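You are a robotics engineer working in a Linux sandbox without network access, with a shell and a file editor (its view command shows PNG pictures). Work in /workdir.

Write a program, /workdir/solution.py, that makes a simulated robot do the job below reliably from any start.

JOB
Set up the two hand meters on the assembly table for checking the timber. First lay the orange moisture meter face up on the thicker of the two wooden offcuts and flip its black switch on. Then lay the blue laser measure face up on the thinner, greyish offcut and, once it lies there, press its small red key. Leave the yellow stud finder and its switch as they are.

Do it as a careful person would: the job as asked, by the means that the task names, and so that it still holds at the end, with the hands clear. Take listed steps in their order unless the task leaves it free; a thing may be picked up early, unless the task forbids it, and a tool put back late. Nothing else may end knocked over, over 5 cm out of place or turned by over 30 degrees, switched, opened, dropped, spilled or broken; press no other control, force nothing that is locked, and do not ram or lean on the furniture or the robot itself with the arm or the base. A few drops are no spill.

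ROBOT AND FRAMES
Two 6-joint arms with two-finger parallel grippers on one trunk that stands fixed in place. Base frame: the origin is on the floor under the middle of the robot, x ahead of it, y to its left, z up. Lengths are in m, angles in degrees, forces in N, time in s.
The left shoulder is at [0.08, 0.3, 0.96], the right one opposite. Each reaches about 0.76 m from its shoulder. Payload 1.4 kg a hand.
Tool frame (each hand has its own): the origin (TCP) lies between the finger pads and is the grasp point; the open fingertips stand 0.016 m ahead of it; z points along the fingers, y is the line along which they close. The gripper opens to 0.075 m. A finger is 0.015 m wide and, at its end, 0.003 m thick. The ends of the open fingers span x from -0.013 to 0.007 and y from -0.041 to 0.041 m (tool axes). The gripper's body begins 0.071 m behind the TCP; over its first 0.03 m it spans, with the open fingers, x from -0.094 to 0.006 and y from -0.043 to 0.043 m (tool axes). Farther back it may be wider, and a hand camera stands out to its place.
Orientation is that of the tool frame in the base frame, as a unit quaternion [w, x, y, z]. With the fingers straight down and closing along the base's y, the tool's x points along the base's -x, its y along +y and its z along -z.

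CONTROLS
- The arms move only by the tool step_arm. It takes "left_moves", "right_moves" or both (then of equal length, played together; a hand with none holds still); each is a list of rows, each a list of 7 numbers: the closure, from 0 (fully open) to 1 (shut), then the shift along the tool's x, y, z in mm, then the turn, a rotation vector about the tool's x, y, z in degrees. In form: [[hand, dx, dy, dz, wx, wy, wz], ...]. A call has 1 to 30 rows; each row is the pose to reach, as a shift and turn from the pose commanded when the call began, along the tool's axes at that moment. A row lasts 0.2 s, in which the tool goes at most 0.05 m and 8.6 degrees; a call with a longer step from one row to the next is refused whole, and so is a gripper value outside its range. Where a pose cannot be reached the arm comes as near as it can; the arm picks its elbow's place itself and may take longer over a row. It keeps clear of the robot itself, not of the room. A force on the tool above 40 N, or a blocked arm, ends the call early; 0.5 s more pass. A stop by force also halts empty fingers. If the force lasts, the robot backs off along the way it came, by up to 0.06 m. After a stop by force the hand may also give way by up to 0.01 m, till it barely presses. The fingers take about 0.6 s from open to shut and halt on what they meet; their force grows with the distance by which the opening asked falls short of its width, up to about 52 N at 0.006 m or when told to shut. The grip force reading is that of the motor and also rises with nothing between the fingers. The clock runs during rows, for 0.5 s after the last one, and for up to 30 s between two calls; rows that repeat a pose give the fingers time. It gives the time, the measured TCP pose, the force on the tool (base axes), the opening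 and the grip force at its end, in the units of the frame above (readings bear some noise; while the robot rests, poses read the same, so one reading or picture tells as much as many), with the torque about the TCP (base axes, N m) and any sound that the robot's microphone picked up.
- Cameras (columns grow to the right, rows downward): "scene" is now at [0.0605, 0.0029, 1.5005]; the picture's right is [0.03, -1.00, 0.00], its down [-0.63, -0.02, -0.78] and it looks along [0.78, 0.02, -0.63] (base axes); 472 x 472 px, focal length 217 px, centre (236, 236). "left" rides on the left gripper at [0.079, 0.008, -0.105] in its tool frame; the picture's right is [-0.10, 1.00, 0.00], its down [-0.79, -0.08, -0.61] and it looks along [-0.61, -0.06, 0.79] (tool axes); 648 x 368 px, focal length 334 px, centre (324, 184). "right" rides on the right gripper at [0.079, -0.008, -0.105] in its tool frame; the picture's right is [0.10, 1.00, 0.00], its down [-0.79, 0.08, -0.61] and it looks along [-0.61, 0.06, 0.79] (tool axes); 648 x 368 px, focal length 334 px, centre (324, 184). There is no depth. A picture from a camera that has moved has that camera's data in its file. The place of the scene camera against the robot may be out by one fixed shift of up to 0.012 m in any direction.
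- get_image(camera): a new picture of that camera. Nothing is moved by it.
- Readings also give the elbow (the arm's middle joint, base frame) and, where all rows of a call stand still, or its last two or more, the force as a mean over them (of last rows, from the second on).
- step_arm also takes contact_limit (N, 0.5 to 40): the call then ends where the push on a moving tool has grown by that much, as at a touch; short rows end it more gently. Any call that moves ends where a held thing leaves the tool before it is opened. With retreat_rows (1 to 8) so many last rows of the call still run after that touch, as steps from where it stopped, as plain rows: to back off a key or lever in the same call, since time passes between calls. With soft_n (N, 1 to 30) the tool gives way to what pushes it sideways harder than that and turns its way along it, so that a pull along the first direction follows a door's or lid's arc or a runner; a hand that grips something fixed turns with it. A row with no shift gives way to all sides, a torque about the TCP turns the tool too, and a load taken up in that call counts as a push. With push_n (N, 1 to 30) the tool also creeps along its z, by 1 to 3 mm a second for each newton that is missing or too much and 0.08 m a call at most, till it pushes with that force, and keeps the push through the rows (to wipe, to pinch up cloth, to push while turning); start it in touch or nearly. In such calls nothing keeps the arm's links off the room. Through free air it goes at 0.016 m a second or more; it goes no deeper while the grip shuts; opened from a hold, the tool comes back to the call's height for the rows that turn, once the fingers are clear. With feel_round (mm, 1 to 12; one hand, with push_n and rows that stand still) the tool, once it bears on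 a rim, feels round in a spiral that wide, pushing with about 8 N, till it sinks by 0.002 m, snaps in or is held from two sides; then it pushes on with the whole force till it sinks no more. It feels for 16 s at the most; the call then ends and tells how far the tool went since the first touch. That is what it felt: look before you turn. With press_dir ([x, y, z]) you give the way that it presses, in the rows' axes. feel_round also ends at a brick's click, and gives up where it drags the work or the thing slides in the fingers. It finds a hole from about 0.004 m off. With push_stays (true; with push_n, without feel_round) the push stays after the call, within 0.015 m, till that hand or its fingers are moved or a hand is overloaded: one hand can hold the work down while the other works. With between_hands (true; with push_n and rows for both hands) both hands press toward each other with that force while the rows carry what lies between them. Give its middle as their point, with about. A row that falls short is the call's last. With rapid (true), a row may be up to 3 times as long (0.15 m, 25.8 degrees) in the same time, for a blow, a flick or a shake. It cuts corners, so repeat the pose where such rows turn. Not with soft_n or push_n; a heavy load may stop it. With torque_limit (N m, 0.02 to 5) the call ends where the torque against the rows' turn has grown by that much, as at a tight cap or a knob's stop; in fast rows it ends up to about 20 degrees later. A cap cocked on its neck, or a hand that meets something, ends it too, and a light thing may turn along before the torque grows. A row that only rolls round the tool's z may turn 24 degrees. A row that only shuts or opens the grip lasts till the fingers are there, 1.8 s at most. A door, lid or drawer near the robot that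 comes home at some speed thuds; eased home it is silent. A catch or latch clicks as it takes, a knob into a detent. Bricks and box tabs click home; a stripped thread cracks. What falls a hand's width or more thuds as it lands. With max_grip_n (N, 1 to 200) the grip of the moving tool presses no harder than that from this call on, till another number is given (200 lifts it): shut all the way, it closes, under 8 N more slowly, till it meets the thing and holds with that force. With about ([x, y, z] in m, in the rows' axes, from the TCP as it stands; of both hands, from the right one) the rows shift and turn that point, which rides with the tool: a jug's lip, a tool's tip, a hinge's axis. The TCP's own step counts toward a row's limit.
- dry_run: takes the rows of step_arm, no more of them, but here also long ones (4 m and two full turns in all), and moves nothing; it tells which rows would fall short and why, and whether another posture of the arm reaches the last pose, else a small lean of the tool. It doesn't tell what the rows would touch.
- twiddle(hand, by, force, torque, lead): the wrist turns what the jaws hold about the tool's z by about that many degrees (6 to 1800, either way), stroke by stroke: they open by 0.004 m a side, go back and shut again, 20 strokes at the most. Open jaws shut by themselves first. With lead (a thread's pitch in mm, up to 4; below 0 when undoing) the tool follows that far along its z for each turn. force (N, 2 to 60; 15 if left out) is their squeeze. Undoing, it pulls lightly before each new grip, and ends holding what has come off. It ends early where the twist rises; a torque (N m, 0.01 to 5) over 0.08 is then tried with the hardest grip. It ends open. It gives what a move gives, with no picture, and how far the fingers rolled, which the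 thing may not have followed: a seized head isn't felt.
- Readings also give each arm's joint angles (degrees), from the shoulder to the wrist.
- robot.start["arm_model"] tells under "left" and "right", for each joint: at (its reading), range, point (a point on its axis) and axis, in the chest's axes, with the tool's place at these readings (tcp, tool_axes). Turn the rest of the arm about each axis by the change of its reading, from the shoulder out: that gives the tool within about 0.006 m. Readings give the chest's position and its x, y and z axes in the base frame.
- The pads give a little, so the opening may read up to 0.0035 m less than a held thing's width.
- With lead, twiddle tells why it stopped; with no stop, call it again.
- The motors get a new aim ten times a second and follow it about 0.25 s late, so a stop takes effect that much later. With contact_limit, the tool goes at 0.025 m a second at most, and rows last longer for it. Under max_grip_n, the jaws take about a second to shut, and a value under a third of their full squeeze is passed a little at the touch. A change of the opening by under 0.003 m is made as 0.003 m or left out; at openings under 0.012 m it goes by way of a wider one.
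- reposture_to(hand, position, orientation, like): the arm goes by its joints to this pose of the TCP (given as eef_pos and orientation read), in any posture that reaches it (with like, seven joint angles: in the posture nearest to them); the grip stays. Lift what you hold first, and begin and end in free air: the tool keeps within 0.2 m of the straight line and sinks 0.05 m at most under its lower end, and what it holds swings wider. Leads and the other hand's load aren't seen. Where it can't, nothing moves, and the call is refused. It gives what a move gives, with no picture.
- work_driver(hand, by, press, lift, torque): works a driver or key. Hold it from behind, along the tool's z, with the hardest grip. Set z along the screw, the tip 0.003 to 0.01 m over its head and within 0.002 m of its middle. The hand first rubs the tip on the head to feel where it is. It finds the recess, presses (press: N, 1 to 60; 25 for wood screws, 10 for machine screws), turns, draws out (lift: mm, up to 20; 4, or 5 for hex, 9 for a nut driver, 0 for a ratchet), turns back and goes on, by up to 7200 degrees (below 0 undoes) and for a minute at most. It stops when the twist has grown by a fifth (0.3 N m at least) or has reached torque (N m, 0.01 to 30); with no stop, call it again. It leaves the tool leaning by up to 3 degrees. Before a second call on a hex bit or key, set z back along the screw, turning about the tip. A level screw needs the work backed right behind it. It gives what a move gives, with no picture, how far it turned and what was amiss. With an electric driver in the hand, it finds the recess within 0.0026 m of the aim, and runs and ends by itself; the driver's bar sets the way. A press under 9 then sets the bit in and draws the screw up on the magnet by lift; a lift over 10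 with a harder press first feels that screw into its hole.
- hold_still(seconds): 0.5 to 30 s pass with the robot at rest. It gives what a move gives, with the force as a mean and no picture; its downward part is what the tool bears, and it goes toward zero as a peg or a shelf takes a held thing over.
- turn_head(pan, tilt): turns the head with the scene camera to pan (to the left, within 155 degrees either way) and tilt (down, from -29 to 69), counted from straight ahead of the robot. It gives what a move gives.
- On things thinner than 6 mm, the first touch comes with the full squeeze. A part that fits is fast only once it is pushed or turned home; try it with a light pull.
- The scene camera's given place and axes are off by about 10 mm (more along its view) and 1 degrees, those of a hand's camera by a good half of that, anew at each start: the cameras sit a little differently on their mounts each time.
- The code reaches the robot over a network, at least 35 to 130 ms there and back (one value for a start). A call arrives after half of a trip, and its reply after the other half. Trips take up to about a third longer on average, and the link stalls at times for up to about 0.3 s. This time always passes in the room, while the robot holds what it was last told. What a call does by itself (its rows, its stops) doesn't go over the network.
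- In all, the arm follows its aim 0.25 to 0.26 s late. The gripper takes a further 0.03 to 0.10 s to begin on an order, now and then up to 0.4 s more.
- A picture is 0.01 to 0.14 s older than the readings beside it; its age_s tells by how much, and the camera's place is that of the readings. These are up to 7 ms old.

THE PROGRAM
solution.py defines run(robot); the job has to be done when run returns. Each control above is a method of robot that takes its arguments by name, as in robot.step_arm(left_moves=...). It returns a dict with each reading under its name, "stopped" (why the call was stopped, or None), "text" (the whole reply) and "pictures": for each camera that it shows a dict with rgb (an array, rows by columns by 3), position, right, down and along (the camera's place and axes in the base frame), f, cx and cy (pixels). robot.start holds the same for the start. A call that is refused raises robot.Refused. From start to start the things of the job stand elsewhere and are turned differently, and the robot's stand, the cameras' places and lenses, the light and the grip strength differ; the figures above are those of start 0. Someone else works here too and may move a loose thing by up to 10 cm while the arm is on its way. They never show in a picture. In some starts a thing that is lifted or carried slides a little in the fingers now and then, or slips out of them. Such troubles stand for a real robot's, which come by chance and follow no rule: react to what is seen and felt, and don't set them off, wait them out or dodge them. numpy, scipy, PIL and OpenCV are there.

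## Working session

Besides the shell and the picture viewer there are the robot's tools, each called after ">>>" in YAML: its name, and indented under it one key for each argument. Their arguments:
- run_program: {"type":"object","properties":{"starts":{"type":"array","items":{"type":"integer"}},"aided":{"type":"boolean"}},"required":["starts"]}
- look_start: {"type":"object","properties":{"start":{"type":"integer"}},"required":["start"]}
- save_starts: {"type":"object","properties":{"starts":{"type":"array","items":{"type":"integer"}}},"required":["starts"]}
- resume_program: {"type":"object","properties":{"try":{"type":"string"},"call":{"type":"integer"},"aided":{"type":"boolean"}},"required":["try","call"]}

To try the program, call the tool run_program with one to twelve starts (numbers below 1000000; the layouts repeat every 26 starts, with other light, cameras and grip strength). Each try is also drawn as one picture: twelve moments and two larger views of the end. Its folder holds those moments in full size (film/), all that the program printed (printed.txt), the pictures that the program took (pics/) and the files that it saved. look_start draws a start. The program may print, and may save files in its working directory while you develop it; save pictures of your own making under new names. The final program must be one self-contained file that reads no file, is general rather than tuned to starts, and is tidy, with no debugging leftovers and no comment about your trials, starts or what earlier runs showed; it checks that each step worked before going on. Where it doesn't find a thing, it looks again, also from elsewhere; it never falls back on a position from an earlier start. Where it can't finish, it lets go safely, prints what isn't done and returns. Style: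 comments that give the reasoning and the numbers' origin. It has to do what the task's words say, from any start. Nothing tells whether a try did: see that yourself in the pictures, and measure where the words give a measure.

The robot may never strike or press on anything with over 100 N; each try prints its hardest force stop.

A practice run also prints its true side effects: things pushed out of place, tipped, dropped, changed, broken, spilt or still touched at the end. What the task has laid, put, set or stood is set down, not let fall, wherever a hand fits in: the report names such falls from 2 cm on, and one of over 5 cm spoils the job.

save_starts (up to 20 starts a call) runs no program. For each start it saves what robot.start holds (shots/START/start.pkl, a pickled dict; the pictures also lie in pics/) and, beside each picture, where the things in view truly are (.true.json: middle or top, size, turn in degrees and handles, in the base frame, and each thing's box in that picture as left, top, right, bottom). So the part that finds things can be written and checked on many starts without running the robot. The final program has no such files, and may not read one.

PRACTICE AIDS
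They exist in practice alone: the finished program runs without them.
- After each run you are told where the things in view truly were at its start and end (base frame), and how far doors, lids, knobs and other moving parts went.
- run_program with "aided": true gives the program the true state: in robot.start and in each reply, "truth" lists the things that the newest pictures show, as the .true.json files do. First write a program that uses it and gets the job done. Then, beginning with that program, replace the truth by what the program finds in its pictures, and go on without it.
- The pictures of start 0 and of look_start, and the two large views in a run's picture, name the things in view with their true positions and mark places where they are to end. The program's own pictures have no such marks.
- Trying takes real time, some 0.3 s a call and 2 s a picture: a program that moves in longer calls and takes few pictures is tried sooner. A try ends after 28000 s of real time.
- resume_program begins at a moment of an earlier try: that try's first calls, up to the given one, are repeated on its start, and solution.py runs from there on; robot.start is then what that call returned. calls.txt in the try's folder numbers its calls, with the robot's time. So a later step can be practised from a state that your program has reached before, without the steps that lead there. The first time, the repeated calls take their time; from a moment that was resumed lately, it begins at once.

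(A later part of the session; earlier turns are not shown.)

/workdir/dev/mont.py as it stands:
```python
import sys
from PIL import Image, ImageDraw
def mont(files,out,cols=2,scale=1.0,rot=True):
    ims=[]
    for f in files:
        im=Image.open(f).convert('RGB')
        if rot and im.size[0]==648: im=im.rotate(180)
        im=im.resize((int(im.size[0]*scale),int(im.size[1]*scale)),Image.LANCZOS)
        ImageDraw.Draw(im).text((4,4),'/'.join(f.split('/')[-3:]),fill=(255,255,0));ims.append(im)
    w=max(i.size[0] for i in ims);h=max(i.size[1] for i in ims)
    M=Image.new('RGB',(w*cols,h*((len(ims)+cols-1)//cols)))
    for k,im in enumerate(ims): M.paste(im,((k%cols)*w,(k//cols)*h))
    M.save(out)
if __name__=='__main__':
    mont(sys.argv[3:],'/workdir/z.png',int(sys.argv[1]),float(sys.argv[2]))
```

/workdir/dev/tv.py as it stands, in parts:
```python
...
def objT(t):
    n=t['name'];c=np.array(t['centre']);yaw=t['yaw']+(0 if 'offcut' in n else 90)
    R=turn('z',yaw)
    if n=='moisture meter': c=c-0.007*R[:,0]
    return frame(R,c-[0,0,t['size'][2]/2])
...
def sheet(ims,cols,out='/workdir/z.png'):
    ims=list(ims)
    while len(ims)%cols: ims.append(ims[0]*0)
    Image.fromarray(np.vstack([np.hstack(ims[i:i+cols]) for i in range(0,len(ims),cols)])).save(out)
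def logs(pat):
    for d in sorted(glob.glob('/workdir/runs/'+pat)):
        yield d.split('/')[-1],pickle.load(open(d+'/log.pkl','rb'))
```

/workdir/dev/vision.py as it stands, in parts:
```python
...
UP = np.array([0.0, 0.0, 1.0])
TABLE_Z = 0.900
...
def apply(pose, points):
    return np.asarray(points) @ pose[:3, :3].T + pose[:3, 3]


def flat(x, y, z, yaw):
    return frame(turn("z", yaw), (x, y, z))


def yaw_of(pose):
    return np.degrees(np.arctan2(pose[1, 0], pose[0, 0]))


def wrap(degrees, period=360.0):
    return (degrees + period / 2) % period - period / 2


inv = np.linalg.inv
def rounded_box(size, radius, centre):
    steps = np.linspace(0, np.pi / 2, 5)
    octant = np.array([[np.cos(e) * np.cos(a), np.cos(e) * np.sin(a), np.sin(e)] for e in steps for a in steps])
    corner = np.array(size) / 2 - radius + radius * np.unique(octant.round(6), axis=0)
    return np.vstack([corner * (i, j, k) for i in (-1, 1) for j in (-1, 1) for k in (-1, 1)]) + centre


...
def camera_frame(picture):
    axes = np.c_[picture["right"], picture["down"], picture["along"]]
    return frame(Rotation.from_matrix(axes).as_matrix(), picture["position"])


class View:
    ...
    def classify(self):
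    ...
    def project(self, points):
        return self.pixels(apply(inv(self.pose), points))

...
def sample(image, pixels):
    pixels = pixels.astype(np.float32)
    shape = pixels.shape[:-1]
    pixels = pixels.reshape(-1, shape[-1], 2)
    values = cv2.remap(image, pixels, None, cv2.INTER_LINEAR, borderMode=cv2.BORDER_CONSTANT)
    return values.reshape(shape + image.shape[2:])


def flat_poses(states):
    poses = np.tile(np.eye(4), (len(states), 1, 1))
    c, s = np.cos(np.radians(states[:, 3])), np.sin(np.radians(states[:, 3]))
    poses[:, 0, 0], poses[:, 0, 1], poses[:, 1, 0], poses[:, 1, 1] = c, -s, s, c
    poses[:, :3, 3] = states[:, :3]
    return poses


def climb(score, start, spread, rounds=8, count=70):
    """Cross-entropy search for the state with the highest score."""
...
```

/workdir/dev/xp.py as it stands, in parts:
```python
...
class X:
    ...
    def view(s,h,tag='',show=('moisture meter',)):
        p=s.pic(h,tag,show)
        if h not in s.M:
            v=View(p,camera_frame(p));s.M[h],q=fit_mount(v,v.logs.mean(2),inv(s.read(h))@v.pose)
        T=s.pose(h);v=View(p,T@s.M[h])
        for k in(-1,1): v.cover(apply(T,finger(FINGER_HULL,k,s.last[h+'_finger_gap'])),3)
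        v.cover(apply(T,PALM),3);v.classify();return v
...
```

```bash
cd /workdir; d=$(ls -d runs/0* | tail -1); tail -n +6 $d/log.txt; python3 dev/mont.py 4 0.6 $(ls $d/pics/*left*.png | sed -n '3,4p;5p;7p;9p;11p;14p;16p')
```

```text
         l n 9 step [ 121.5 -168.5   60.1] miss [ 1.9 -0.3 -0.7] [-0.1 -0.1 -0.1] D 0.432 F [-6.7, 0.4, -5.2] gap 0.075 
         l n 6 step [  35.9 -140.8  -19.3] miss [ 0.6  0.5 -0.2] [-0.   0.2 -0.2] D 0.476 F [0.5, -0.3, -0.4] gap 0.075 
   pic 9 far [[0.508, 0.09, 0.914], 58.0, 0] [-0.0]
   look q 0.98 seen 1.00 [0.5077 0.0916 0.9   ] 148.9 E [ 0.   0.  -3.5] [-0.5 -0.3  0. ] tcp in obj [128.6  -1.5 136.3]
         l n 4 step [ 92.1 -57.4 -44.9] miss [ 0.   0.5 -2.5] [0.1 0.4 0.1] D 0.458 F [-0.2, 0.8, 1.0] gap 0.0 
   pic 11 near [[0.508, 0.09, 0.914], 58.0, 0] [-0.0]
   look q 0.99 seen 0.78 [0.508  0.0875 0.9   ] 149.1 E [ 1.  -0.6 -2.2] [ 0.  -0.1 -0.1] tcp in obj [21.6 -3.9 90.2]
         l n 5 step [ 26.  -20.  -28.6] miss [ 0.9 -1.8 -0.8] [-0.1  0.1  0.1] D 0.468 F [-5.0, 2.6, -2.1] gap 0.0 
   pic 13 near [[0.508, 0.09, 0.914], 58.0, 0] [-0.0]
   look q 0.98 seen 0.56 [0.5078 0.0868 0.9   ] 149.1 E [ 1.  -0.6 -2.5] [-0.1 -0.  -0.1] tcp in obj [-12.5   0.3  60.5]
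SAVED key after call 13
         l n 3 step [-1.1  1.  -8.8] miss [0.8 0.1 0.6] [-0.2 -0.1 -0.1] D 0.462 F [1.9, -0.1, -1.1] gap 0.0 
   pic 15  [[0.508, 0.09, 0.914], 58.0, 0] [0.0001]
F1       l n 1 step [-0.8 -0.1 -2.6] miss [ 0.5 -0.3  1.4] [-0.1 -0.1  0.4] D 0.460 F [1.6, 0.2, 1.9] gap 0.0 
   pic 17  [[0.508, 0.09, 0.914], 58.0, 0] [0.001]
[0.85, 0.15, 2.16] [-0.1862  0.3082  1.1073 -0.2002  0.1888  0.1107] [-0.06, 0.03, -0.02]
F2       l n 1 step [-0.5  0.3 -1.4] miss [ 0.4  0.  -0.1] [-0.  -0.   0.2] D 0.460 F [2.1, -0.2, 2.7] gap 0.0  heard: click
   pic 19  [[0.508, 0.09, 0.914], 58.0, 0] [0.0024]
[2.83, -1.12, 3.23] [ 0.0371  0.4395  1.0964  0.449  -0.3654  0.4785] [-0.01, 0.12, -0.01]
F3       l n 1 step [-0.4 -0.   0.1] miss [ 0.2  0.  -0.3] [ 0.1  0.1 -0. ] D 0.459 F [2.2, -0.7, 2.5] gap 0.0 
   pic 21  [[0.508, 0.09, 0.914], 58.0, 0] [0.0025]
[2.96, -1.23, 2.57] [-0.0363  0.4214  1.3581  1.3252 -0.1638  0.2691] [0.02, 0.07, -0.01]
F4       l n 1 step [-0.2 -0.   0.3] miss [ 0.2  0.5 -1.4] [0.  0.1 0.1] D 0.459 F [2.6, -1.5, 2.5] gap 0.0 
   pic 23  [[0.508, 0.09, 0.914], 58.0, 0] [0.0033]
[2.49, -0.98, 2.84] [-0.0853  0.5642  1.3403  1.5068  0.1079 -0.1521] [0.02, 0.07, -0.03]
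F6       l n 2 step [-0.2 -0.5  1.4] miss [-1.5  0.7 -2.2] [ 0.3  0.6 -0. ] D 0.460 F [1.7, -0.4, 3.3] gap 0.0 
   pic 25  [[0.506, 0.091, 0.914], 58.0, 0] [0.0039]
[2.77, -0.24, 3.37] [-0.1304  1.212   1.0935  2.6981  0.1233  0.0003] [0.0, 0.03, -0.06]
F8       l n 2 step [ 1.5 -0.7  2.2] miss [-1.1  1.7 -2.9] [ 0.2  0.5 -0. ] D 0.457 F [3.9, -2.5, 7.6] gap 0.0 
   pic 27  [[0.506, 0.091, 0.914], 58.0, 0] [0.004]
[4.82, -2.47, 8.57] [-0.1443  1.8989  2.1958  3.047   0.2392 -0.2257] [0.04, 0.03, 0.05]
F10      l n 2 step [ 1.1 -1.7  2.9] miss [-1.8  0.7 -3.3] [0.5 0.7 0. ] D 0.458 F [0.0, 1.0, 6.2] gap 0.0 
   pic 29  [[0.506, 0.091, 0.914], 58.0, 0] [0.004]
[0.1, 0.21, 6.7] [-0.1508  2.3457  1.9932  3.552   0.4082 -0.3016] [-0.02, 0.01, -0.02]
F12      l n 2 step [ 1.8 -0.7  3.3] miss [-1.7  2.1 -4.1] [0.3 0.6 0. ] D 0.455 F [3.2, -2.1, 11.6] gap 0.0 
   pic 31  [[0.506, 0.091, 0.914], 58.0, 0] [0.004]
[3.9, -2.18, 11.42] [-0.0141  3.3193  2.8824  4.9943 -0.0435 -0.0564] [0.05, -0.02, 0.0]
F15      l n 3 step [ 1.7 -2.1  4.1] miss [-2.4  1.7 -4.7] [0.6 1.2 0.1] D 0.455 F [-3.0, 2.6, 9.1] gap 0.0 
   pic 33  [[0.506, 0.091, 0.914], 58.0, 0] [0.004]
[-0.35, 0.31, 11.27] [-0.1816  3.8489  3.3887  5.4928  0.3971 -0.2442] [-0.06, -0.06, -0.04]
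         l n 15 step [ 2.4 -1.7  6.7] miss [ 2.7 -0.7  3.1] [-0.2 -0.5 -0.2] D 0.464 F [1.9, -1.6, -0.9] gap 0.0 
   pic 35  [[0.507, 0.09, 0.914], 58.0, 0] [-0.0]
         l n 2 step [-28.4  16.2  36.9] miss [-1.  -0.6 -0.2] [-0.2  0.1 -0.1] D 0.458 F [2.3, -1.7, 0.3] gap 0.0 
   pic 37  [[0.507, 0.09, 0.914], 58.0, 0] [-0.0]
```

View /workdir/z.png

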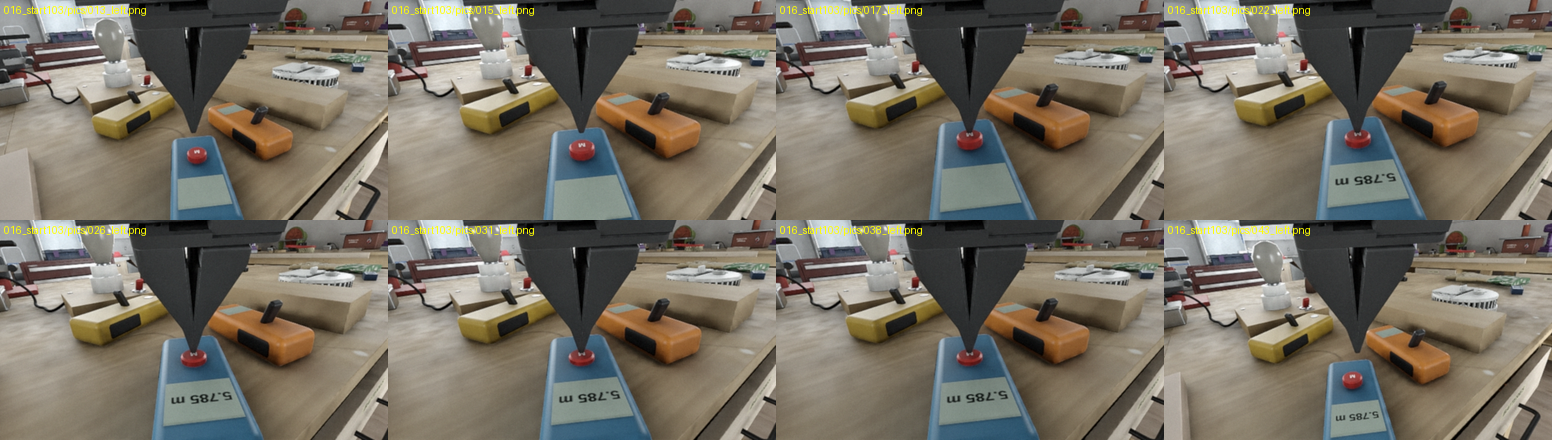

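```bash
cd /workdir/dev; cat t8.py | head -40; cat > t20.py <<'EOF'
from tv import *
ims=[]
for name,L in logs('007_start*'):
    tag,c,r,last=[l for l in L if l[1]=='scene'][0] if len(L[0])==4 else (None,)*4
    p=r['pictures']['scene'];v=View(p,camera_frame(p))
    X,Y=np.meshgrid(np.arange(.9,.36,-.0025),np.arange(.55,-.45,-.0025),indexing='ij')
    ims.append(sample(v.rgb,v.project(np.stack([X,Y,0*X+.93],-1))).astype(np.uint8))
sheet(ims,4)
EOF
python3 -c "
import pickle
L=pickle.load(open('/workdir/runs/007_start101/log.pkl','rb'));print(type(L),len(L));print([(type(l),len(l)) for l in L][:3]);print([ (l[0],l[1]) if isinstance(l,tuple) else list(l.keys())[:8] for l in L])
C=pickle.load(open('cams.pkl','rb'));print(type(C),len(C));k=C[0] if isinstance(C,list) else list(C.items())[0];print([type(x) for x in k])"
```

```text
from tv import *
Ms=pickle.load(open('mounts.pkl','rb'));D=[]
for d,L in logs('007*'):
    for n,c,r,l in L:
        p=r['pictures'][c];tr={t['name']:t for t in r['truth']}
        if 'laser measure' not in tr: continue
        G=objT(tr['laser measure']);m=METERS['laser measure']
        if c=='scene':
            v=View(p,camera_frame(p));v.classify();P=find_meter(v,m,.9,.001,1,G[:3,3],.2);v.pose[:3,3]+=(G-P)[:3,3]
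        else:
            T=readT(l,c);v=View(p,T@Ms[d,c])
            for s in(-1,1): v.cover(apply(T,finger(FINGER_HULL,s,.075)),3)
            v.cover(apply(T,PALM),3);v.classify()
            P=find_meter(v,m,.9,.015,4,G[:3,3],.2)
            if P is None: continue
            P,q,seen=refine_meter(v,m,P,.9,.015,4,(12,8,5,3,3))
            if q<.55 or seen<.5: continue
            v.pose=G@inv(P)@v.pose
        D.append((d,n,c,p,v.pose,v.free>0,tr))
pickle.dump(D,open('cams.pkl','wb'));print(len(D))
<class 'list'> 12
[(<class 'tuple'>, 4), (<class 'tuple'>, 4), (<class 'tuple'>, 4)]
[('clear', 'scene'), ('stud offcut', 'right'), ('stud offcut', 'right'), ('moisture meter', 'right'), ('moisture meter', 'right'), ('moisture meter', 'right'), ('floor plank offcut', 'left'), ('floor plank offcut', 'left'), ('laser measure', 'left'), ('laser measure', 'left'), ('laser measure', 'left'), ('clear2', 'scene')]
<class 'list'> 111
[<class 'str'>, <class 'str'>, <class 'str'>, <class 'dict'>, <class 'numpy.ndarray'>, <class 'numpy.ndarray'>, <class 'dict'>]
```

```bash
cd /workdir/dev; python3 t20.py; python3 -c "
from PIL import Image;print(Image.open('/workdir/z.png').size)"
```

```text
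(1600, 648)
```

View /workdir/z.png

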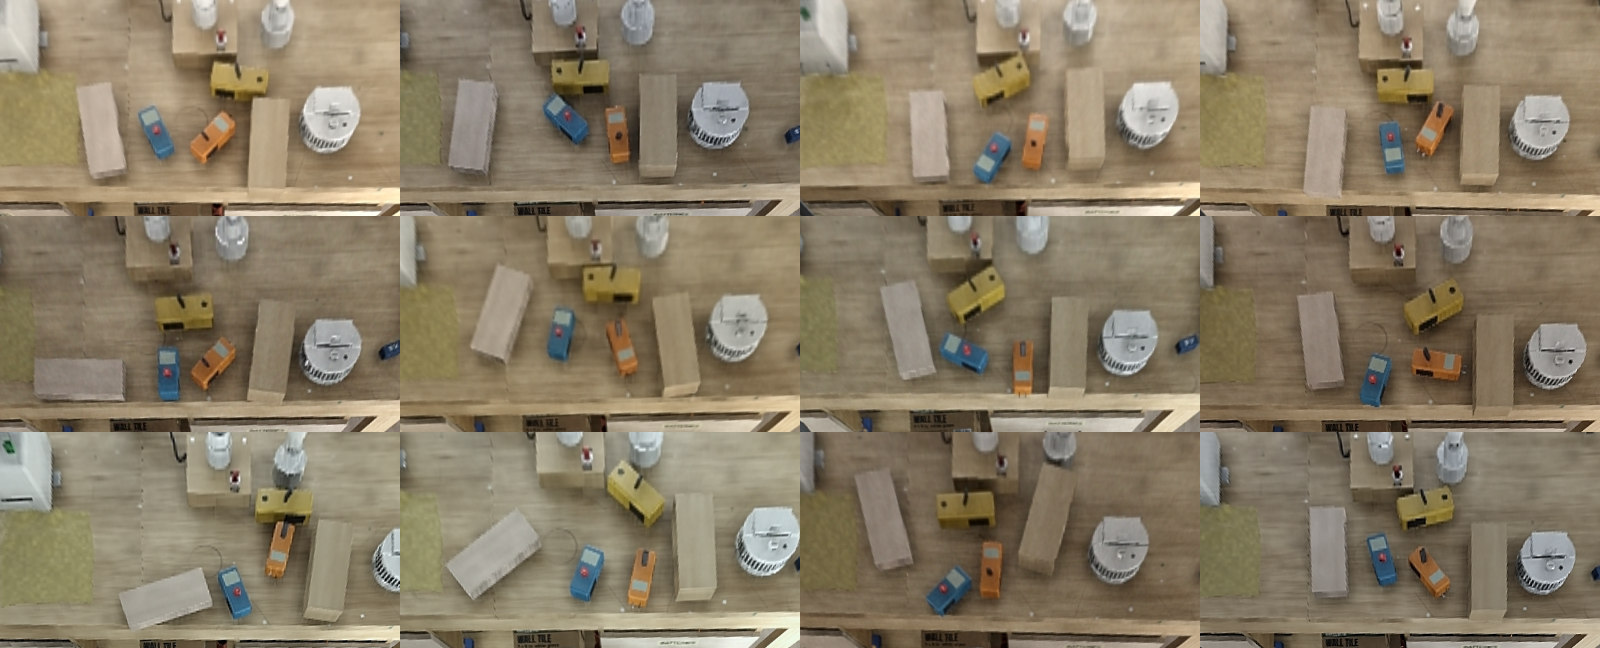

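```bash
cd /workdir/dev; cat > t21.py <<'EOF'
from tv import *
D=pickle.load(open('cams.pkl','rb'))
ds=np.arange(-.018,.0181,.003)
for name,h in(('stud offcut',.038),('floor plank offcut',.02)):
    acc={};tops=[]
    for d,n,c,p,pose,free,tr in D:
        if c!='scene' or name not in tr: continue
        v=View(p,pose);v.classify();G=objT(tr[name]);eye=apply(inv(G),pose[:3,3]);half=np.array([.11,.0445])
        g=np.stack(np.meshgrid(np.linspace(-.09,.09,10),np.linspace(-.03,.03,5),h),-1).reshape(-1,3)
        t=sample(v.tone,v.project(apply(G,g)));t=np.c_[t.mean(1),t[:,0]-t[:,1],t[:,1]-t[:,2]];tops.append(np.r_[t.mean(0),t.std(0)])
        for ax in(0,1):
            for s in(-1,1):
                facing=eye[ax]*s>half[ax]
                for lvl in([0,h] if facing else [h]):
                    pts=np.zeros((len(ds),9,3));pts[...,ax]=s*(half[ax]+ds[:,None]);pts[...,1-ax]=np.linspace(-.85,.85,9)*half[1-ax];pts[...,2]=lvl
                    t=np.median(sample(v.tone,v.project(apply(G,pts))),1);t=np.c_[t.mean(1),t[:,0]-t[:,1],t[:,1]-t[:,2]]
                    acc.setdefault((ax,bool(facing),lvl),[]).append(t)
    np.set_printoptions(precision=2)
    print(name,'top mean',np.mean(tops,0),'sd',np.std(tops,0))
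    for k,a in sorted(acc.items()):
        a=np.array(a);print(k,len(a));print('  L',np.median(a,0)[:,0],'\n  Y',np.median(a,0)[:,2])
EOF
python3 t21.py
```

```text
stud offcut top mean [ 0.1  -0.01 -0.02  0.02  0.01  0.01] sd [0.02 0.   0.01 0.   0.   0.  ]
(0, False, 0.038) 24
  L [ 0.11  0.11  0.11  0.11  0.1   0.1   0.08  0.03 -0.02 -0.03 -0.04 -0.05 -0.05] 
  Y [-0.03 -0.02 -0.02 -0.02 -0.02 -0.02 -0.02 -0.01 -0.01 -0.01 -0.01 -0.01 -0.01]
(0, True, 0) 24
  L [ 0.16  0.14  0.12  0.11  0.12  0.08  0.02 -0.12 -0.11 -0.06 -0.14 -0.27 -0.25] 
  Y [0.01 0.01 0.02 0.02 0.02 0.02 0.03 0.05 0.04 0.02 0.02 0.02 0.03]
(0, True, 0.038) 24
  L [0.1  0.1  0.09 0.08 0.08 0.1  0.11 0.17 0.19 0.17 0.15 0.13 0.12] 
  Y [-0.01 -0.01 -0.01 -0.01 -0.   -0.   -0.01 -0.   -0.    0.    0.01  0.02  0.02]
(1, False, 0.038) 24
  L [ 0.1   0.1   0.1   0.1   0.08  0.07  0.04 -0.09 -0.18 -0.26 -0.26 -0.28 -0.28] 
  Y [-0.02 -0.02 -0.02 -0.02 -0.01 -0.01 -0.01  0.01  0.02  0.03  0.03  0.04  0.03]
(1, True, 0) 24
  L [ 0.07  0.07  0.07  0.02 -0.2  -0.33 -0.45 -0.47 -0.44 -0.42 -0.39 -0.35 -0.31] 
  Y [-0.01 -0.01 -0.01 -0.01  0.02  0.04  0.05  0.04  0.04  0.04  0.04  0.04  0.04]
(1, True, 0.038) 24
  L [ 0.09  0.09  0.08  0.09  0.06 -0.01 -0.26 -0.41 -0.45 -0.44 -0.44 -0.41 -0.37] 
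  Y [-0.02 -0.02 -0.01 -0.01 -0.01 -0.    0.03  0.04  0.04  0.04  0.04  0.04  0.04]
floor plank offcut top mean [ 0.21 -0.04 -0.12  0.02  0.    0.01] sd [0.03 0.01 0.01 0.01 0.   0.  ]
(0, False, 0.02) 28
  L [ 0.21  0.21  0.2   0.2   0.2   0.16  0.11  0.07  0.04  0.03  0.03  0.02 -0.01] 
  Y [-0.12 -0.12 -0.11 -0.11 -0.11 -0.1  -0.08 -0.06 -0.04 -0.03 -0.03 -0.03 -0.03]
(0, True, 0) 20
  L [ 0.17  0.14  0.06 -0.04 -0.09 -0.12 -0.22 -0.25 -0.25 -0.24 -0.23 -0.21 -0.16] 
  Y [-0.11 -0.1  -0.09 -0.09 -0.07 -0.06 -0.02  0.02  0.03  0.03  0.04  0.04  0.04]
(0, True, 0.02) 20
  L [ 0.19  0.19  0.19  0.19  0.19  0.18  0.13  0.04 -0.03 -0.07 -0.1  -0.2  -0.26] 
  Y [-0.11 -0.11 -0.11 -0.11 -0.11 -0.1  -0.1  -0.1  -0.09 -0.07 -0.06 -0.03 -0.  ]
(1, False, 0.02) 24
  L [ 0.21  0.21  0.22  0.21  0.21  0.19  0.12 -0.01 -0.06 -0.1  -0.08 -0.07 -0.06] 
  Y [-0.11 -0.12 -0.12 -0.12 -0.11 -0.1  -0.07 -0.06 -0.03 -0.01  0.    0.    0.01]
(1, True, 0) 24
  L [ 0.21  0.2   0.21  0.19  0.09 -0.03 -0.2  -0.28 -0.27 -0.25 -0.22 -0.2  -0.17] 
  Y [-0.12 -0.11 -0.11 -0.11 -0.09 -0.08 -0.04 -0.01  0.01  0.01  0.02  0.02  0.02]
(1, True, 0.02) 24
  L [ 0.22  0.22  0.23  0.23  0.22  0.18  0.11  0.03 -0.06 -0.2  -0.23 -0.22 -0.22] 
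  Y [-0.12 -0.12 -0.12 -0.12 -0.12 -0.11 -0.09 -0.09 -0.07 -0.03 -0.01  0.01  0.01]
```

```bash
cd /workdir/dev; cat >> vision.py <<'EOF'


OFFCUT_HALF = np.array([0.110, 0.0445])


class Offcut:
    def __init__(self, height, tone):
        self.height, self.tone = height, np.array(tone)
        self.hull = rounded_box((*2 * OFFCUT_HALF, height), 0.0, UP * height / 2)


OFFCUTS = {"thick offcut": Offcut(0.038, (0.10, -0.01, -0.02)), "thin offcut": Offcut(0.020, (0.21, -0.04, -0.12))}
TO_TONE = np.array([[1 / 3, 1, 0], [1 / 3, -1, 1], [1 / 3, 0, -1]], np.float32)
RIM = np.array([(x, side, 0, side) for x in np.linspace(-0.88, 0.88, 9) for side in (-1, 1)]
               + [(side, y, side, 0) for y in np.linspace(-0.75, 0.75, 5) for side in (-1, 1)])


def offcut_score(view, offcut, states, inset):
    rim, outward = RIM[:, :2] * OFFCUT_HALF, RIM[:, 2:]
    points = np.vstack([rim - inset * outward, rim + inset * outward, 0.6 * rim[::3]])
    points = np.c_[points, np.full(len(points), offcut.height)]
    local = inv(view.pose) @ flat_poses(states)
    pixels = view.pixels(points @ local[:, :3, :3].transpose(0, 2, 1) + local[:, None, :3, 3])
    tone, seen = sample(view.tone, pixels) @ TO_TONE, sample(view.free, pixels) > 0.99
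    n = len(rim)
    inner = np.r_[:n, 2 * n:len(points)]
    weight = seen[:, inner] * np.exp(-0.5 * (((tone[:, inner] - offcut.tone) / (0.15, 0.03, 0.04)) ** 2).sum(2)) + 1e-9
    own = (tone[:, inner] * weight[..., None]).sum(1) / weight.sum(1, keepdims=True)
    apart = (((tone - own[:, None]) / (0.07, 0.025, 0.03)) ** 2).sum(2)
    unlike = apart / (1 + apart)
    both = seen[:, :n] & seen[:, n:2 * n]
    edge = (both * (unlike[:, n:2 * n] - unlike[:, :n])).sum(1) / np.maximum(both.sum(1), 0.4 * n)
    patchy = (seen[:, inner] * unlike[:, inner]).sum(1) / np.maximum(seen[:, inner].sum(1), 1)
    off_tone = (((own - offcut.tone) / (0.12, 0.03, 0.035)) ** 2).sum(1)
    return edge - 0.4 * patchy - 0.5 * off_tone / (3 + off_tone), both.mean(1)


def find_offcut(view, offcut, near, radius, yaws, height_sd):
    steps = np.arange(-radius, radius + 1e-9, 0.009)
    spots = np.stack(np.meshgrid(steps, steps, 0), -1).reshape(-1, 3)
    spots = spots[np.linalg.norm(spots, axis=1) <= radius] + (near[0], near[1], TABLE_Z)
    spots = spots[(spots[:, 0] > 0.42) & (spots[:, 0] < 0.82)]
    tries = []
    for yaw in yaws:
        states = np.c_[spots, np.full(len(spots), yaw)]
        scores = offcut_score(view, offcut, states, 0.010)[0]
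        tries += [(scores[k], states[k]) for k in np.argsort(-scores)[:2]]
    tries.sort(key=lambda entry: -entry[0])
    inset = float(np.clip(1.5 * np.linalg.norm(tries[0][1][:3] - view.pose[:3, 3]) / view.f, 0.004, 0.007))

    def score(states):
        return offcut_score(view, offcut, states, inset)[0] - 0.02 * ((states[:, 2] - TABLE_Z) / height_sd) ** 2

    state, quality = max((climb(score, start, [0.005, 0.005, height_sd / 2, 2.5]) for _, start in tries[:5]),
                         key=lambda entry: entry[1])
    return flat(*state), quality, offcut_score(view, offcut, state[None], inset)[1][0]
EOF
cat > t22.py <<'EOF'
from tv import *
D=pickle.load(open('cams.pkl','rb'));N={'thick offcut':'stud offcut','thin offcut':'floor plank offcut'}
np.set_printoptions(precision=1)
mode=sys.argv[1]
for d,n,c,p,pose,free,tr in D:
    if (c=='scene')!=(mode=='scene'): continue
    v=View(p,pose);v.free=free.astype(np.float32);v.classify();o=[d[-3:],n[:5],c]
    for k,name in N.items():
        if name not in tr: continue
        G=objT(tr[name]);t=time.time()
        if c=='scene': P,q,seen=find_offcut(v,OFFCUTS[k],(.62,.03),.5,range(0,180,6),.008)
        else:
            if offcut_score(v,OFFCUTS[k],np.array([[*G[:3,3],yaw_of(G)]]),.005)[1][0]<.3: continue
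            P,q,seen=find_offcut(v,OFFCUTS[k],G[:3,3]+[.02,-.01,0],.12,yaw_of(G)+np.arange(-11,14,6),.003)
        o+=['|',k[:5],(P-G)[:3,3]*1000,'%.1f q %.2f s %.2f %.1fs'%(wrap(yaw_of(P)-yaw_of(G),180),q,seen,time.time()-t)]
    if len(o)>3: print(*o)
EOF
python3 t22.py scene; python3 t22.py hand | awk 'NR%2==0'
```

```text
101 clear scene | thick [-5.2  1.6  4.8] -0.2 q 0.61 s 1.00 3.8s | thin  [-2.1 -2.7 -0.4] -0.3 q 0.76 s 1.00 3.2s
101 clear scene | thick [-4.6  1.8  4.3] -0.2 q 0.66 s 1.00 2.8s | thin  [-3.2 -3.2  0.8] -0.4 q 0.77 s 1.00 2.9s
102 clear scene | thick [ 2.6 -5.1  0.6] -0.0 q 0.65 s 1.00 2.8s | thin  [-7.8 -0.3  3.5] 0.1 q 0.59 s 1.00 3.7s
102 clear scene | thick [-2.5 -4.6  2.1] 3.0 q 0.48 s 1.00 3.8s | thin  [-5.8  4.5  0.8] 0.7 q 0.57 s 1.00 3.7s
103 clear scene | thick [ 6.6  2.3 -1.7] -0.1 q 0.63 s 1.00 3.3s | thin  [ 2.9 -1.7 -5.1] 0.5 q 0.69 s 1.00 3.4s
103 clear scene | thick [ 5.3  2.  -1.2] -0.2 q 0.62 s 1.00 3.7s | thin  [ 3.5 -1.2 -6. ] 0.7 q 0.67 s 1.00 3.7s
104 clear scene | thick [ 1.  -3.  -3.8] -1.4 q 0.55 s 1.00 3.4s | thin  [-4.3 -1.1  3.6] -0.4 q 0.67 s 1.00 3.0s
104 clear scene | thick [-1.1 -2.8 -3.6] -0.2 q 0.59 s 1.00 3.6s | thin  [-7.2 -1.4  4.1] -0.3 q 0.62 s 1.00 3.7s
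105 clear scene | thick [ 1.4 -6.9  3.1] 1.2 q 0.44 s 1.00 3.3s | thin  [-5.7 -0.3  0.7] 0.6 q 0.44 s 1.00 2.7s
105 clear scene | thick [ 0.7 -4.3  5.8] 2.8 q 0.52 s 1.00 3.2s | thin  [-3.4 -1.4  1.2] 2.2 q 0.42 s 1.00 3.4s
106 clear scene | thick [ 3.8 -3.6  1.1] -1.9 q 0.65 s 1.00 3.3s | thin  [-4.9 -0.3 -0.4] 2.6 q 0.78 s 1.00 3.3s
106 clear scene | thick [ 5.4 -1.1 -0.5] -0.2 q 0.65 s 1.00 2.7s | thin  [-2.6 -2.1 -0.3] 3.4 q 0.80 s 1.00 2.8s
107 clear scene | thick [0.  1.4 5. ] 1.5 q 0.53 s 1.00 3.6s | thin  [-3.4 -2.6  3.1] -0.5 q 0.65 s 1.00 3.7s
107 clear scene | thick [-3.6  0.5  3.6] 0.5 q 0.53 s 1.00 2.5s | thin  [-1.3 -1.1  2.1] -0.3 q 0.66 s 1.00 2.6s
108 clear scene | thick [-3.  -7.1  5. ] -0.3 q 0.54 s 1.00 2.9s | thin  [-1.4  2.5  4.7] 1.3 q 0.63 s 1.00 3.4s
108 clear scene | thick [-1.7 -6.8  3.2] -0.6 q 0.51 s 1.00 3.5s | thin  [-2.7  3.1  4.4] 1.1 q 0.66 s 1.00 3.6s
109 clear scene | thick [ 3.1  2.8 -0.8] 1.1 q 0.50 s 1.00 3.6s | thin  [-0.9  2.3 -1.4] 0.7 q 0.45 s 1.00 3.8s
109 clear scene | thick [ 2.1  3.  -0.2] 1.2 q 0.50 s 1.00 3.4s | thin  [ 0.8  1.8 -2.2] -0.1 q 0.64 s 1.00 3.5s
110 clear scene | thick [ -4.3 -14.4  -0.3] 0.5 q 0.49 s 1.00 3.3s | thin  [-7.8  7.6  9. ] 1.9 q 0.59 s 1.00 3.3s
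110 clear scene | thick [ -3.4 -15.   -0.8] 0.8 q 0.50 s 1.00 3.3s | thin  [-8.5  6.8  9.8] 1.9 q 0.58 s 1.00 3.4s
111 clear scene | thick [-6.9 -6.5  3.5] 2.6 q 0.43 s 1.00 3.5s | thin  [ 4.7 -2.4  6.4] 1.7 q 0.64 s 1.00 3.8s
111 clear scene | thick [-4.2 -8.9  0.3] 1.0 q 0.45 s 1.00 2.9s | thin  [ 3.2 -3.5  7.9] 1.6 q 0.63 s 1.00 3.1s
112 clear scene | thick [ 1.2  0.7 -3.1] 0.7 q 0.66 s 1.00 3.5s | thin  [ 4.7  1.8 -6.5] 0.2 q 0.72 s 1.00 3.5s
112 clear scene | thick [ 3.5  1.2 -5.4] -1.3 q 0.62 s 1.00 3.9s | thin  [ 4.2  1.8 -5.7] 0.2 q 0.72 s 1.00 3.5s
101 moist right | thick [ 2.9 -7.5  1. ] 5.0 q 0.11 s 0.50 0.2s
101 floor left | thin  [2.3 5.9 0.1] 0.4 q 0.41 s 0.79 0.2s
101 laser left | thin  [-2.8 -2.1  1.7] 1.7 q 0.58 s 0.64 0.2s
102 stud  right | thick [-105.3   -6.3    0.1] -0.3 q 0.32 s 0.61 0.2s
102 moist right | thick [-90.5   0.6   1.5] 0.8 q 0.21 s 0.61 0.2s | thin  [ 2.8  0.7 -1.6] 2.0 q 0.34 s 0.36 0.1s
102 floor left | thin  [-2.5 -0.2  0.3] -0.5 q 0.54 s 1.00 0.2s
102 laser left | thick [-10.   -6.8  -1.8] -1.5 q 0.45 s 0.57 0.1s | thin  [-3.5 -2.8  2. ] 0.5 q 0.65 s 0.57 0.1s
102 laser left | thin  [ -6.4 -10.5  -1.7] -0.5 q 0.46 s 0.46 0.1s
103 moist right | thick [-1.   0.2  0. ] 1.1 q 0.53 s 0.54 0.1s | thin  [-2.9  3.8  3.3] 0.9 q 0.67 s 0.46 0.1s
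103 floor left | thick [32.8  1.  -0.5] 1.5 q 0.23 s 0.39 0.2s | thin  [0.9 2.4 0.4] 1.3 q 0.47 s 1.00 0.2s
103 laser left | thick [ 30.5 -36.1  -0.2] 6.5 q 0.09 s 0.39 0.2s | thin  [0.8 0.5 0.4] -1.2 q 0.66 s 0.39 0.2s
104 stud  right | thick [ -2.9 -10.9  -0.1] 0.0 q 0.34 s 1.00 0.2s | thin  [-1.6  3.8  1.8] 1.1 q 0.40 s 0.36 0.2s
104 floor left | thin  [-53.8  11.3  -0.4] -0.6 q 0.41 s 0.64 0.2s
104 laser left | thick [-43.6  -3.2   0.7] 0.8 q 0.38 s 0.46 0.2s | thin  [-3.6 -2.7  1.3] 0.2 q 0.54 s 0.57 0.2s
105 stud  right | thick [-6.6 -3.3 -2. ] 0.5 q 0.27 s 1.00 0.2s | thin  [ 5.5  5.5 -0.2] -2.3 q 0.59 s 0.32 0.2s
105 moist right | thick [-10.9   4.    0.4] 0.9 q 0.20 s 0.54 0.2s
105 floor left | thin  [-6.1  3.   1.5] 0.0 q 0.21 s 0.61 0.2s
105 laser left | thick [6.3 0.1 0.7] 0.2 q 0.47 s 0.61 0.2s | thin  [ 0.5 -1.9 -0.7] 0.6 q 0.60 s 0.39 0.2s
106 stud  right | thick [-53.3 -12.1  -0.8] -2.4 q 0.31 s 0.61 0.2s | thin  [ 8.7 13.2 -0.7] -1.5 q 0.19 s 0.43 0.2s
106 moist right | thick [ 93.7 -60.6  -0.3] -5.5 q 0.23 s 0.32 0.2s | thin  [-40.   20.2   2.8] -1.1 q 0.20 s 0.39 0.2s
106 floor left | thin  [-3.6  6.1  0.7] 0.5 q 0.63 s 0.75 0.2s
106 laser left | thick [-4.7  0.6  1. ] 1.8 q 0.33 s 0.39 0.2s | thin  [ 2.   2.5 -1.6] 0.1 q 0.54 s 0.54 0.2s
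107 stud  right | thick [-0.1 -6.5  0.8] -0.9 q 0.35 s 1.00 0.2s | thin  [ 1.9 -2.7 -1. ] -3.4 q 0.55 s 0.54 0.1s
107 moist right | thick [ 1.5 -8.  -2. ] -1.3 q 0.48 s 0.50 0.2s | thin  [ 0.3 -4.   0.9] -0.5 q 0.58 s 0.43 0.2s
107 laser left | thick [-2.9 -4.   0.4] -2.7 q 0.74 s 0.43 0.2s
107 laser left | thin  [-77.  -20.3   0.8] 2.9 q 0.58 s 0.36 0.2s
108 moist right | thin  [-18.5  -4.3  -0.4] -0.7 q 0.46 s 0.64 0.2s
108 floor left | thin  [5.2 5.3 1.3] -0.7 q 0.60 s 1.00 0.2s
108 laser left | thick [-1.  -4.3 -3.7] 0.1 q 0.22 s 0.54 0.2s | thin  [0.9 3.4 0.4] -0.7 q 0.46 s 0.71 0.2s
109 stud  right | thick [-78.5   8.2  -0.1] 1.6 q 0.27 s 0.79 0.1s
109 floor left | thick [ 25.  -24.3  -0.6] -4.2 q 0.02 s 0.57 0.1s | thin  [-8.1  4.3 -0.3] 1.5 q 0.80 s 0.75 0.1s
109 laser left | thick [ 26.1 -16.3  -1.3] 0.0 q 0.31 s 0.46 0.2s | thin  [-11.2   0.2  -0.9] 5.7 q 0.25 s 0.50 0.2s
110 stud  right | thick [-19.2  -8.3   0.1] -1.0 q 0.21 s 1.00 0.1s | thin  [12.8 10.7 -0.3] 1.7 q 0.39 s 0.36 0.1s
110 moist right | thick [-60.6  -2.3  -1.6] 0.7 q 0.37 s 0.39 0.1s
110 floor left | thick [127.9  49.6   0.1] 11.1 q 0.20 s 0.14 0.1s | thin  [-2.2  8.7 -0.7] -0.6 q 0.62 s 0.75 0.1s
110 laser left | thick [ 4.1  5.6 -0.2] 1.6 q 0.32 s 0.46 0.1s | thin  [ 2.5  0.1 -2.3] 1.2 q 0.49 s 0.43 0.1s
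111 moist right | thick [ 1.8  0.3 -1.4] 0.5 q 0.27 s 1.00 0.2s | thin  [2.1 9.4 0.8] 3.0 q 0.41 s 0.61 0.2s
111 laser left | thick [-18.3  11.8  -0.2] 3.2 q 0.26 s 0.82 0.2s | thin  [-2.   3.4 -0.8] 2.3 q 0.65 s 0.43 0.2s
112 stud  right | thick [ 4.1 -8.9 -0.8] -0.3 q 0.43 s 1.00 0.2s | thin  [-8.9  0.3  1. ] -0.3 q 0.70 s 0.46 0.2s
112 moist right | thick [-41.5   0.4   1. ] -2.8 q 0.54 s 0.46 0.2s
112 moist right | thin  [-5.2  5.   0.7] -0.4 q 0.42 s 0.57 0.2s
112 floor left | thin  [-98.9   0.1  -0.1] 0.3 q 0.44 s 0.50 0.2s
112 laser left | thin  [-6.  -4.9  2.7] -0.4 q 0.53 s 0.86 0.2s
```

```bash
cd /workdir; ls runs/008_start106/pics runs/009_start106/pics | grep scene | grep png; ls runs/008_start106/film | head -30; python3 dev/mont.py 3 1.0 $(ls runs/008_start106/pics/*scene.png | head -3) 
```

```text
000_scene.png
007_scene.png
028_scene.png
031_scene.png
051_scene.png
00_0s.png
01_6s.png
02_7s.png
03_14s.png
04_19s.png
05_25s.png
06_25s.png
07_27s.png
08_33s.png
09_39s.png
10_39s.png
11_39s.png
```

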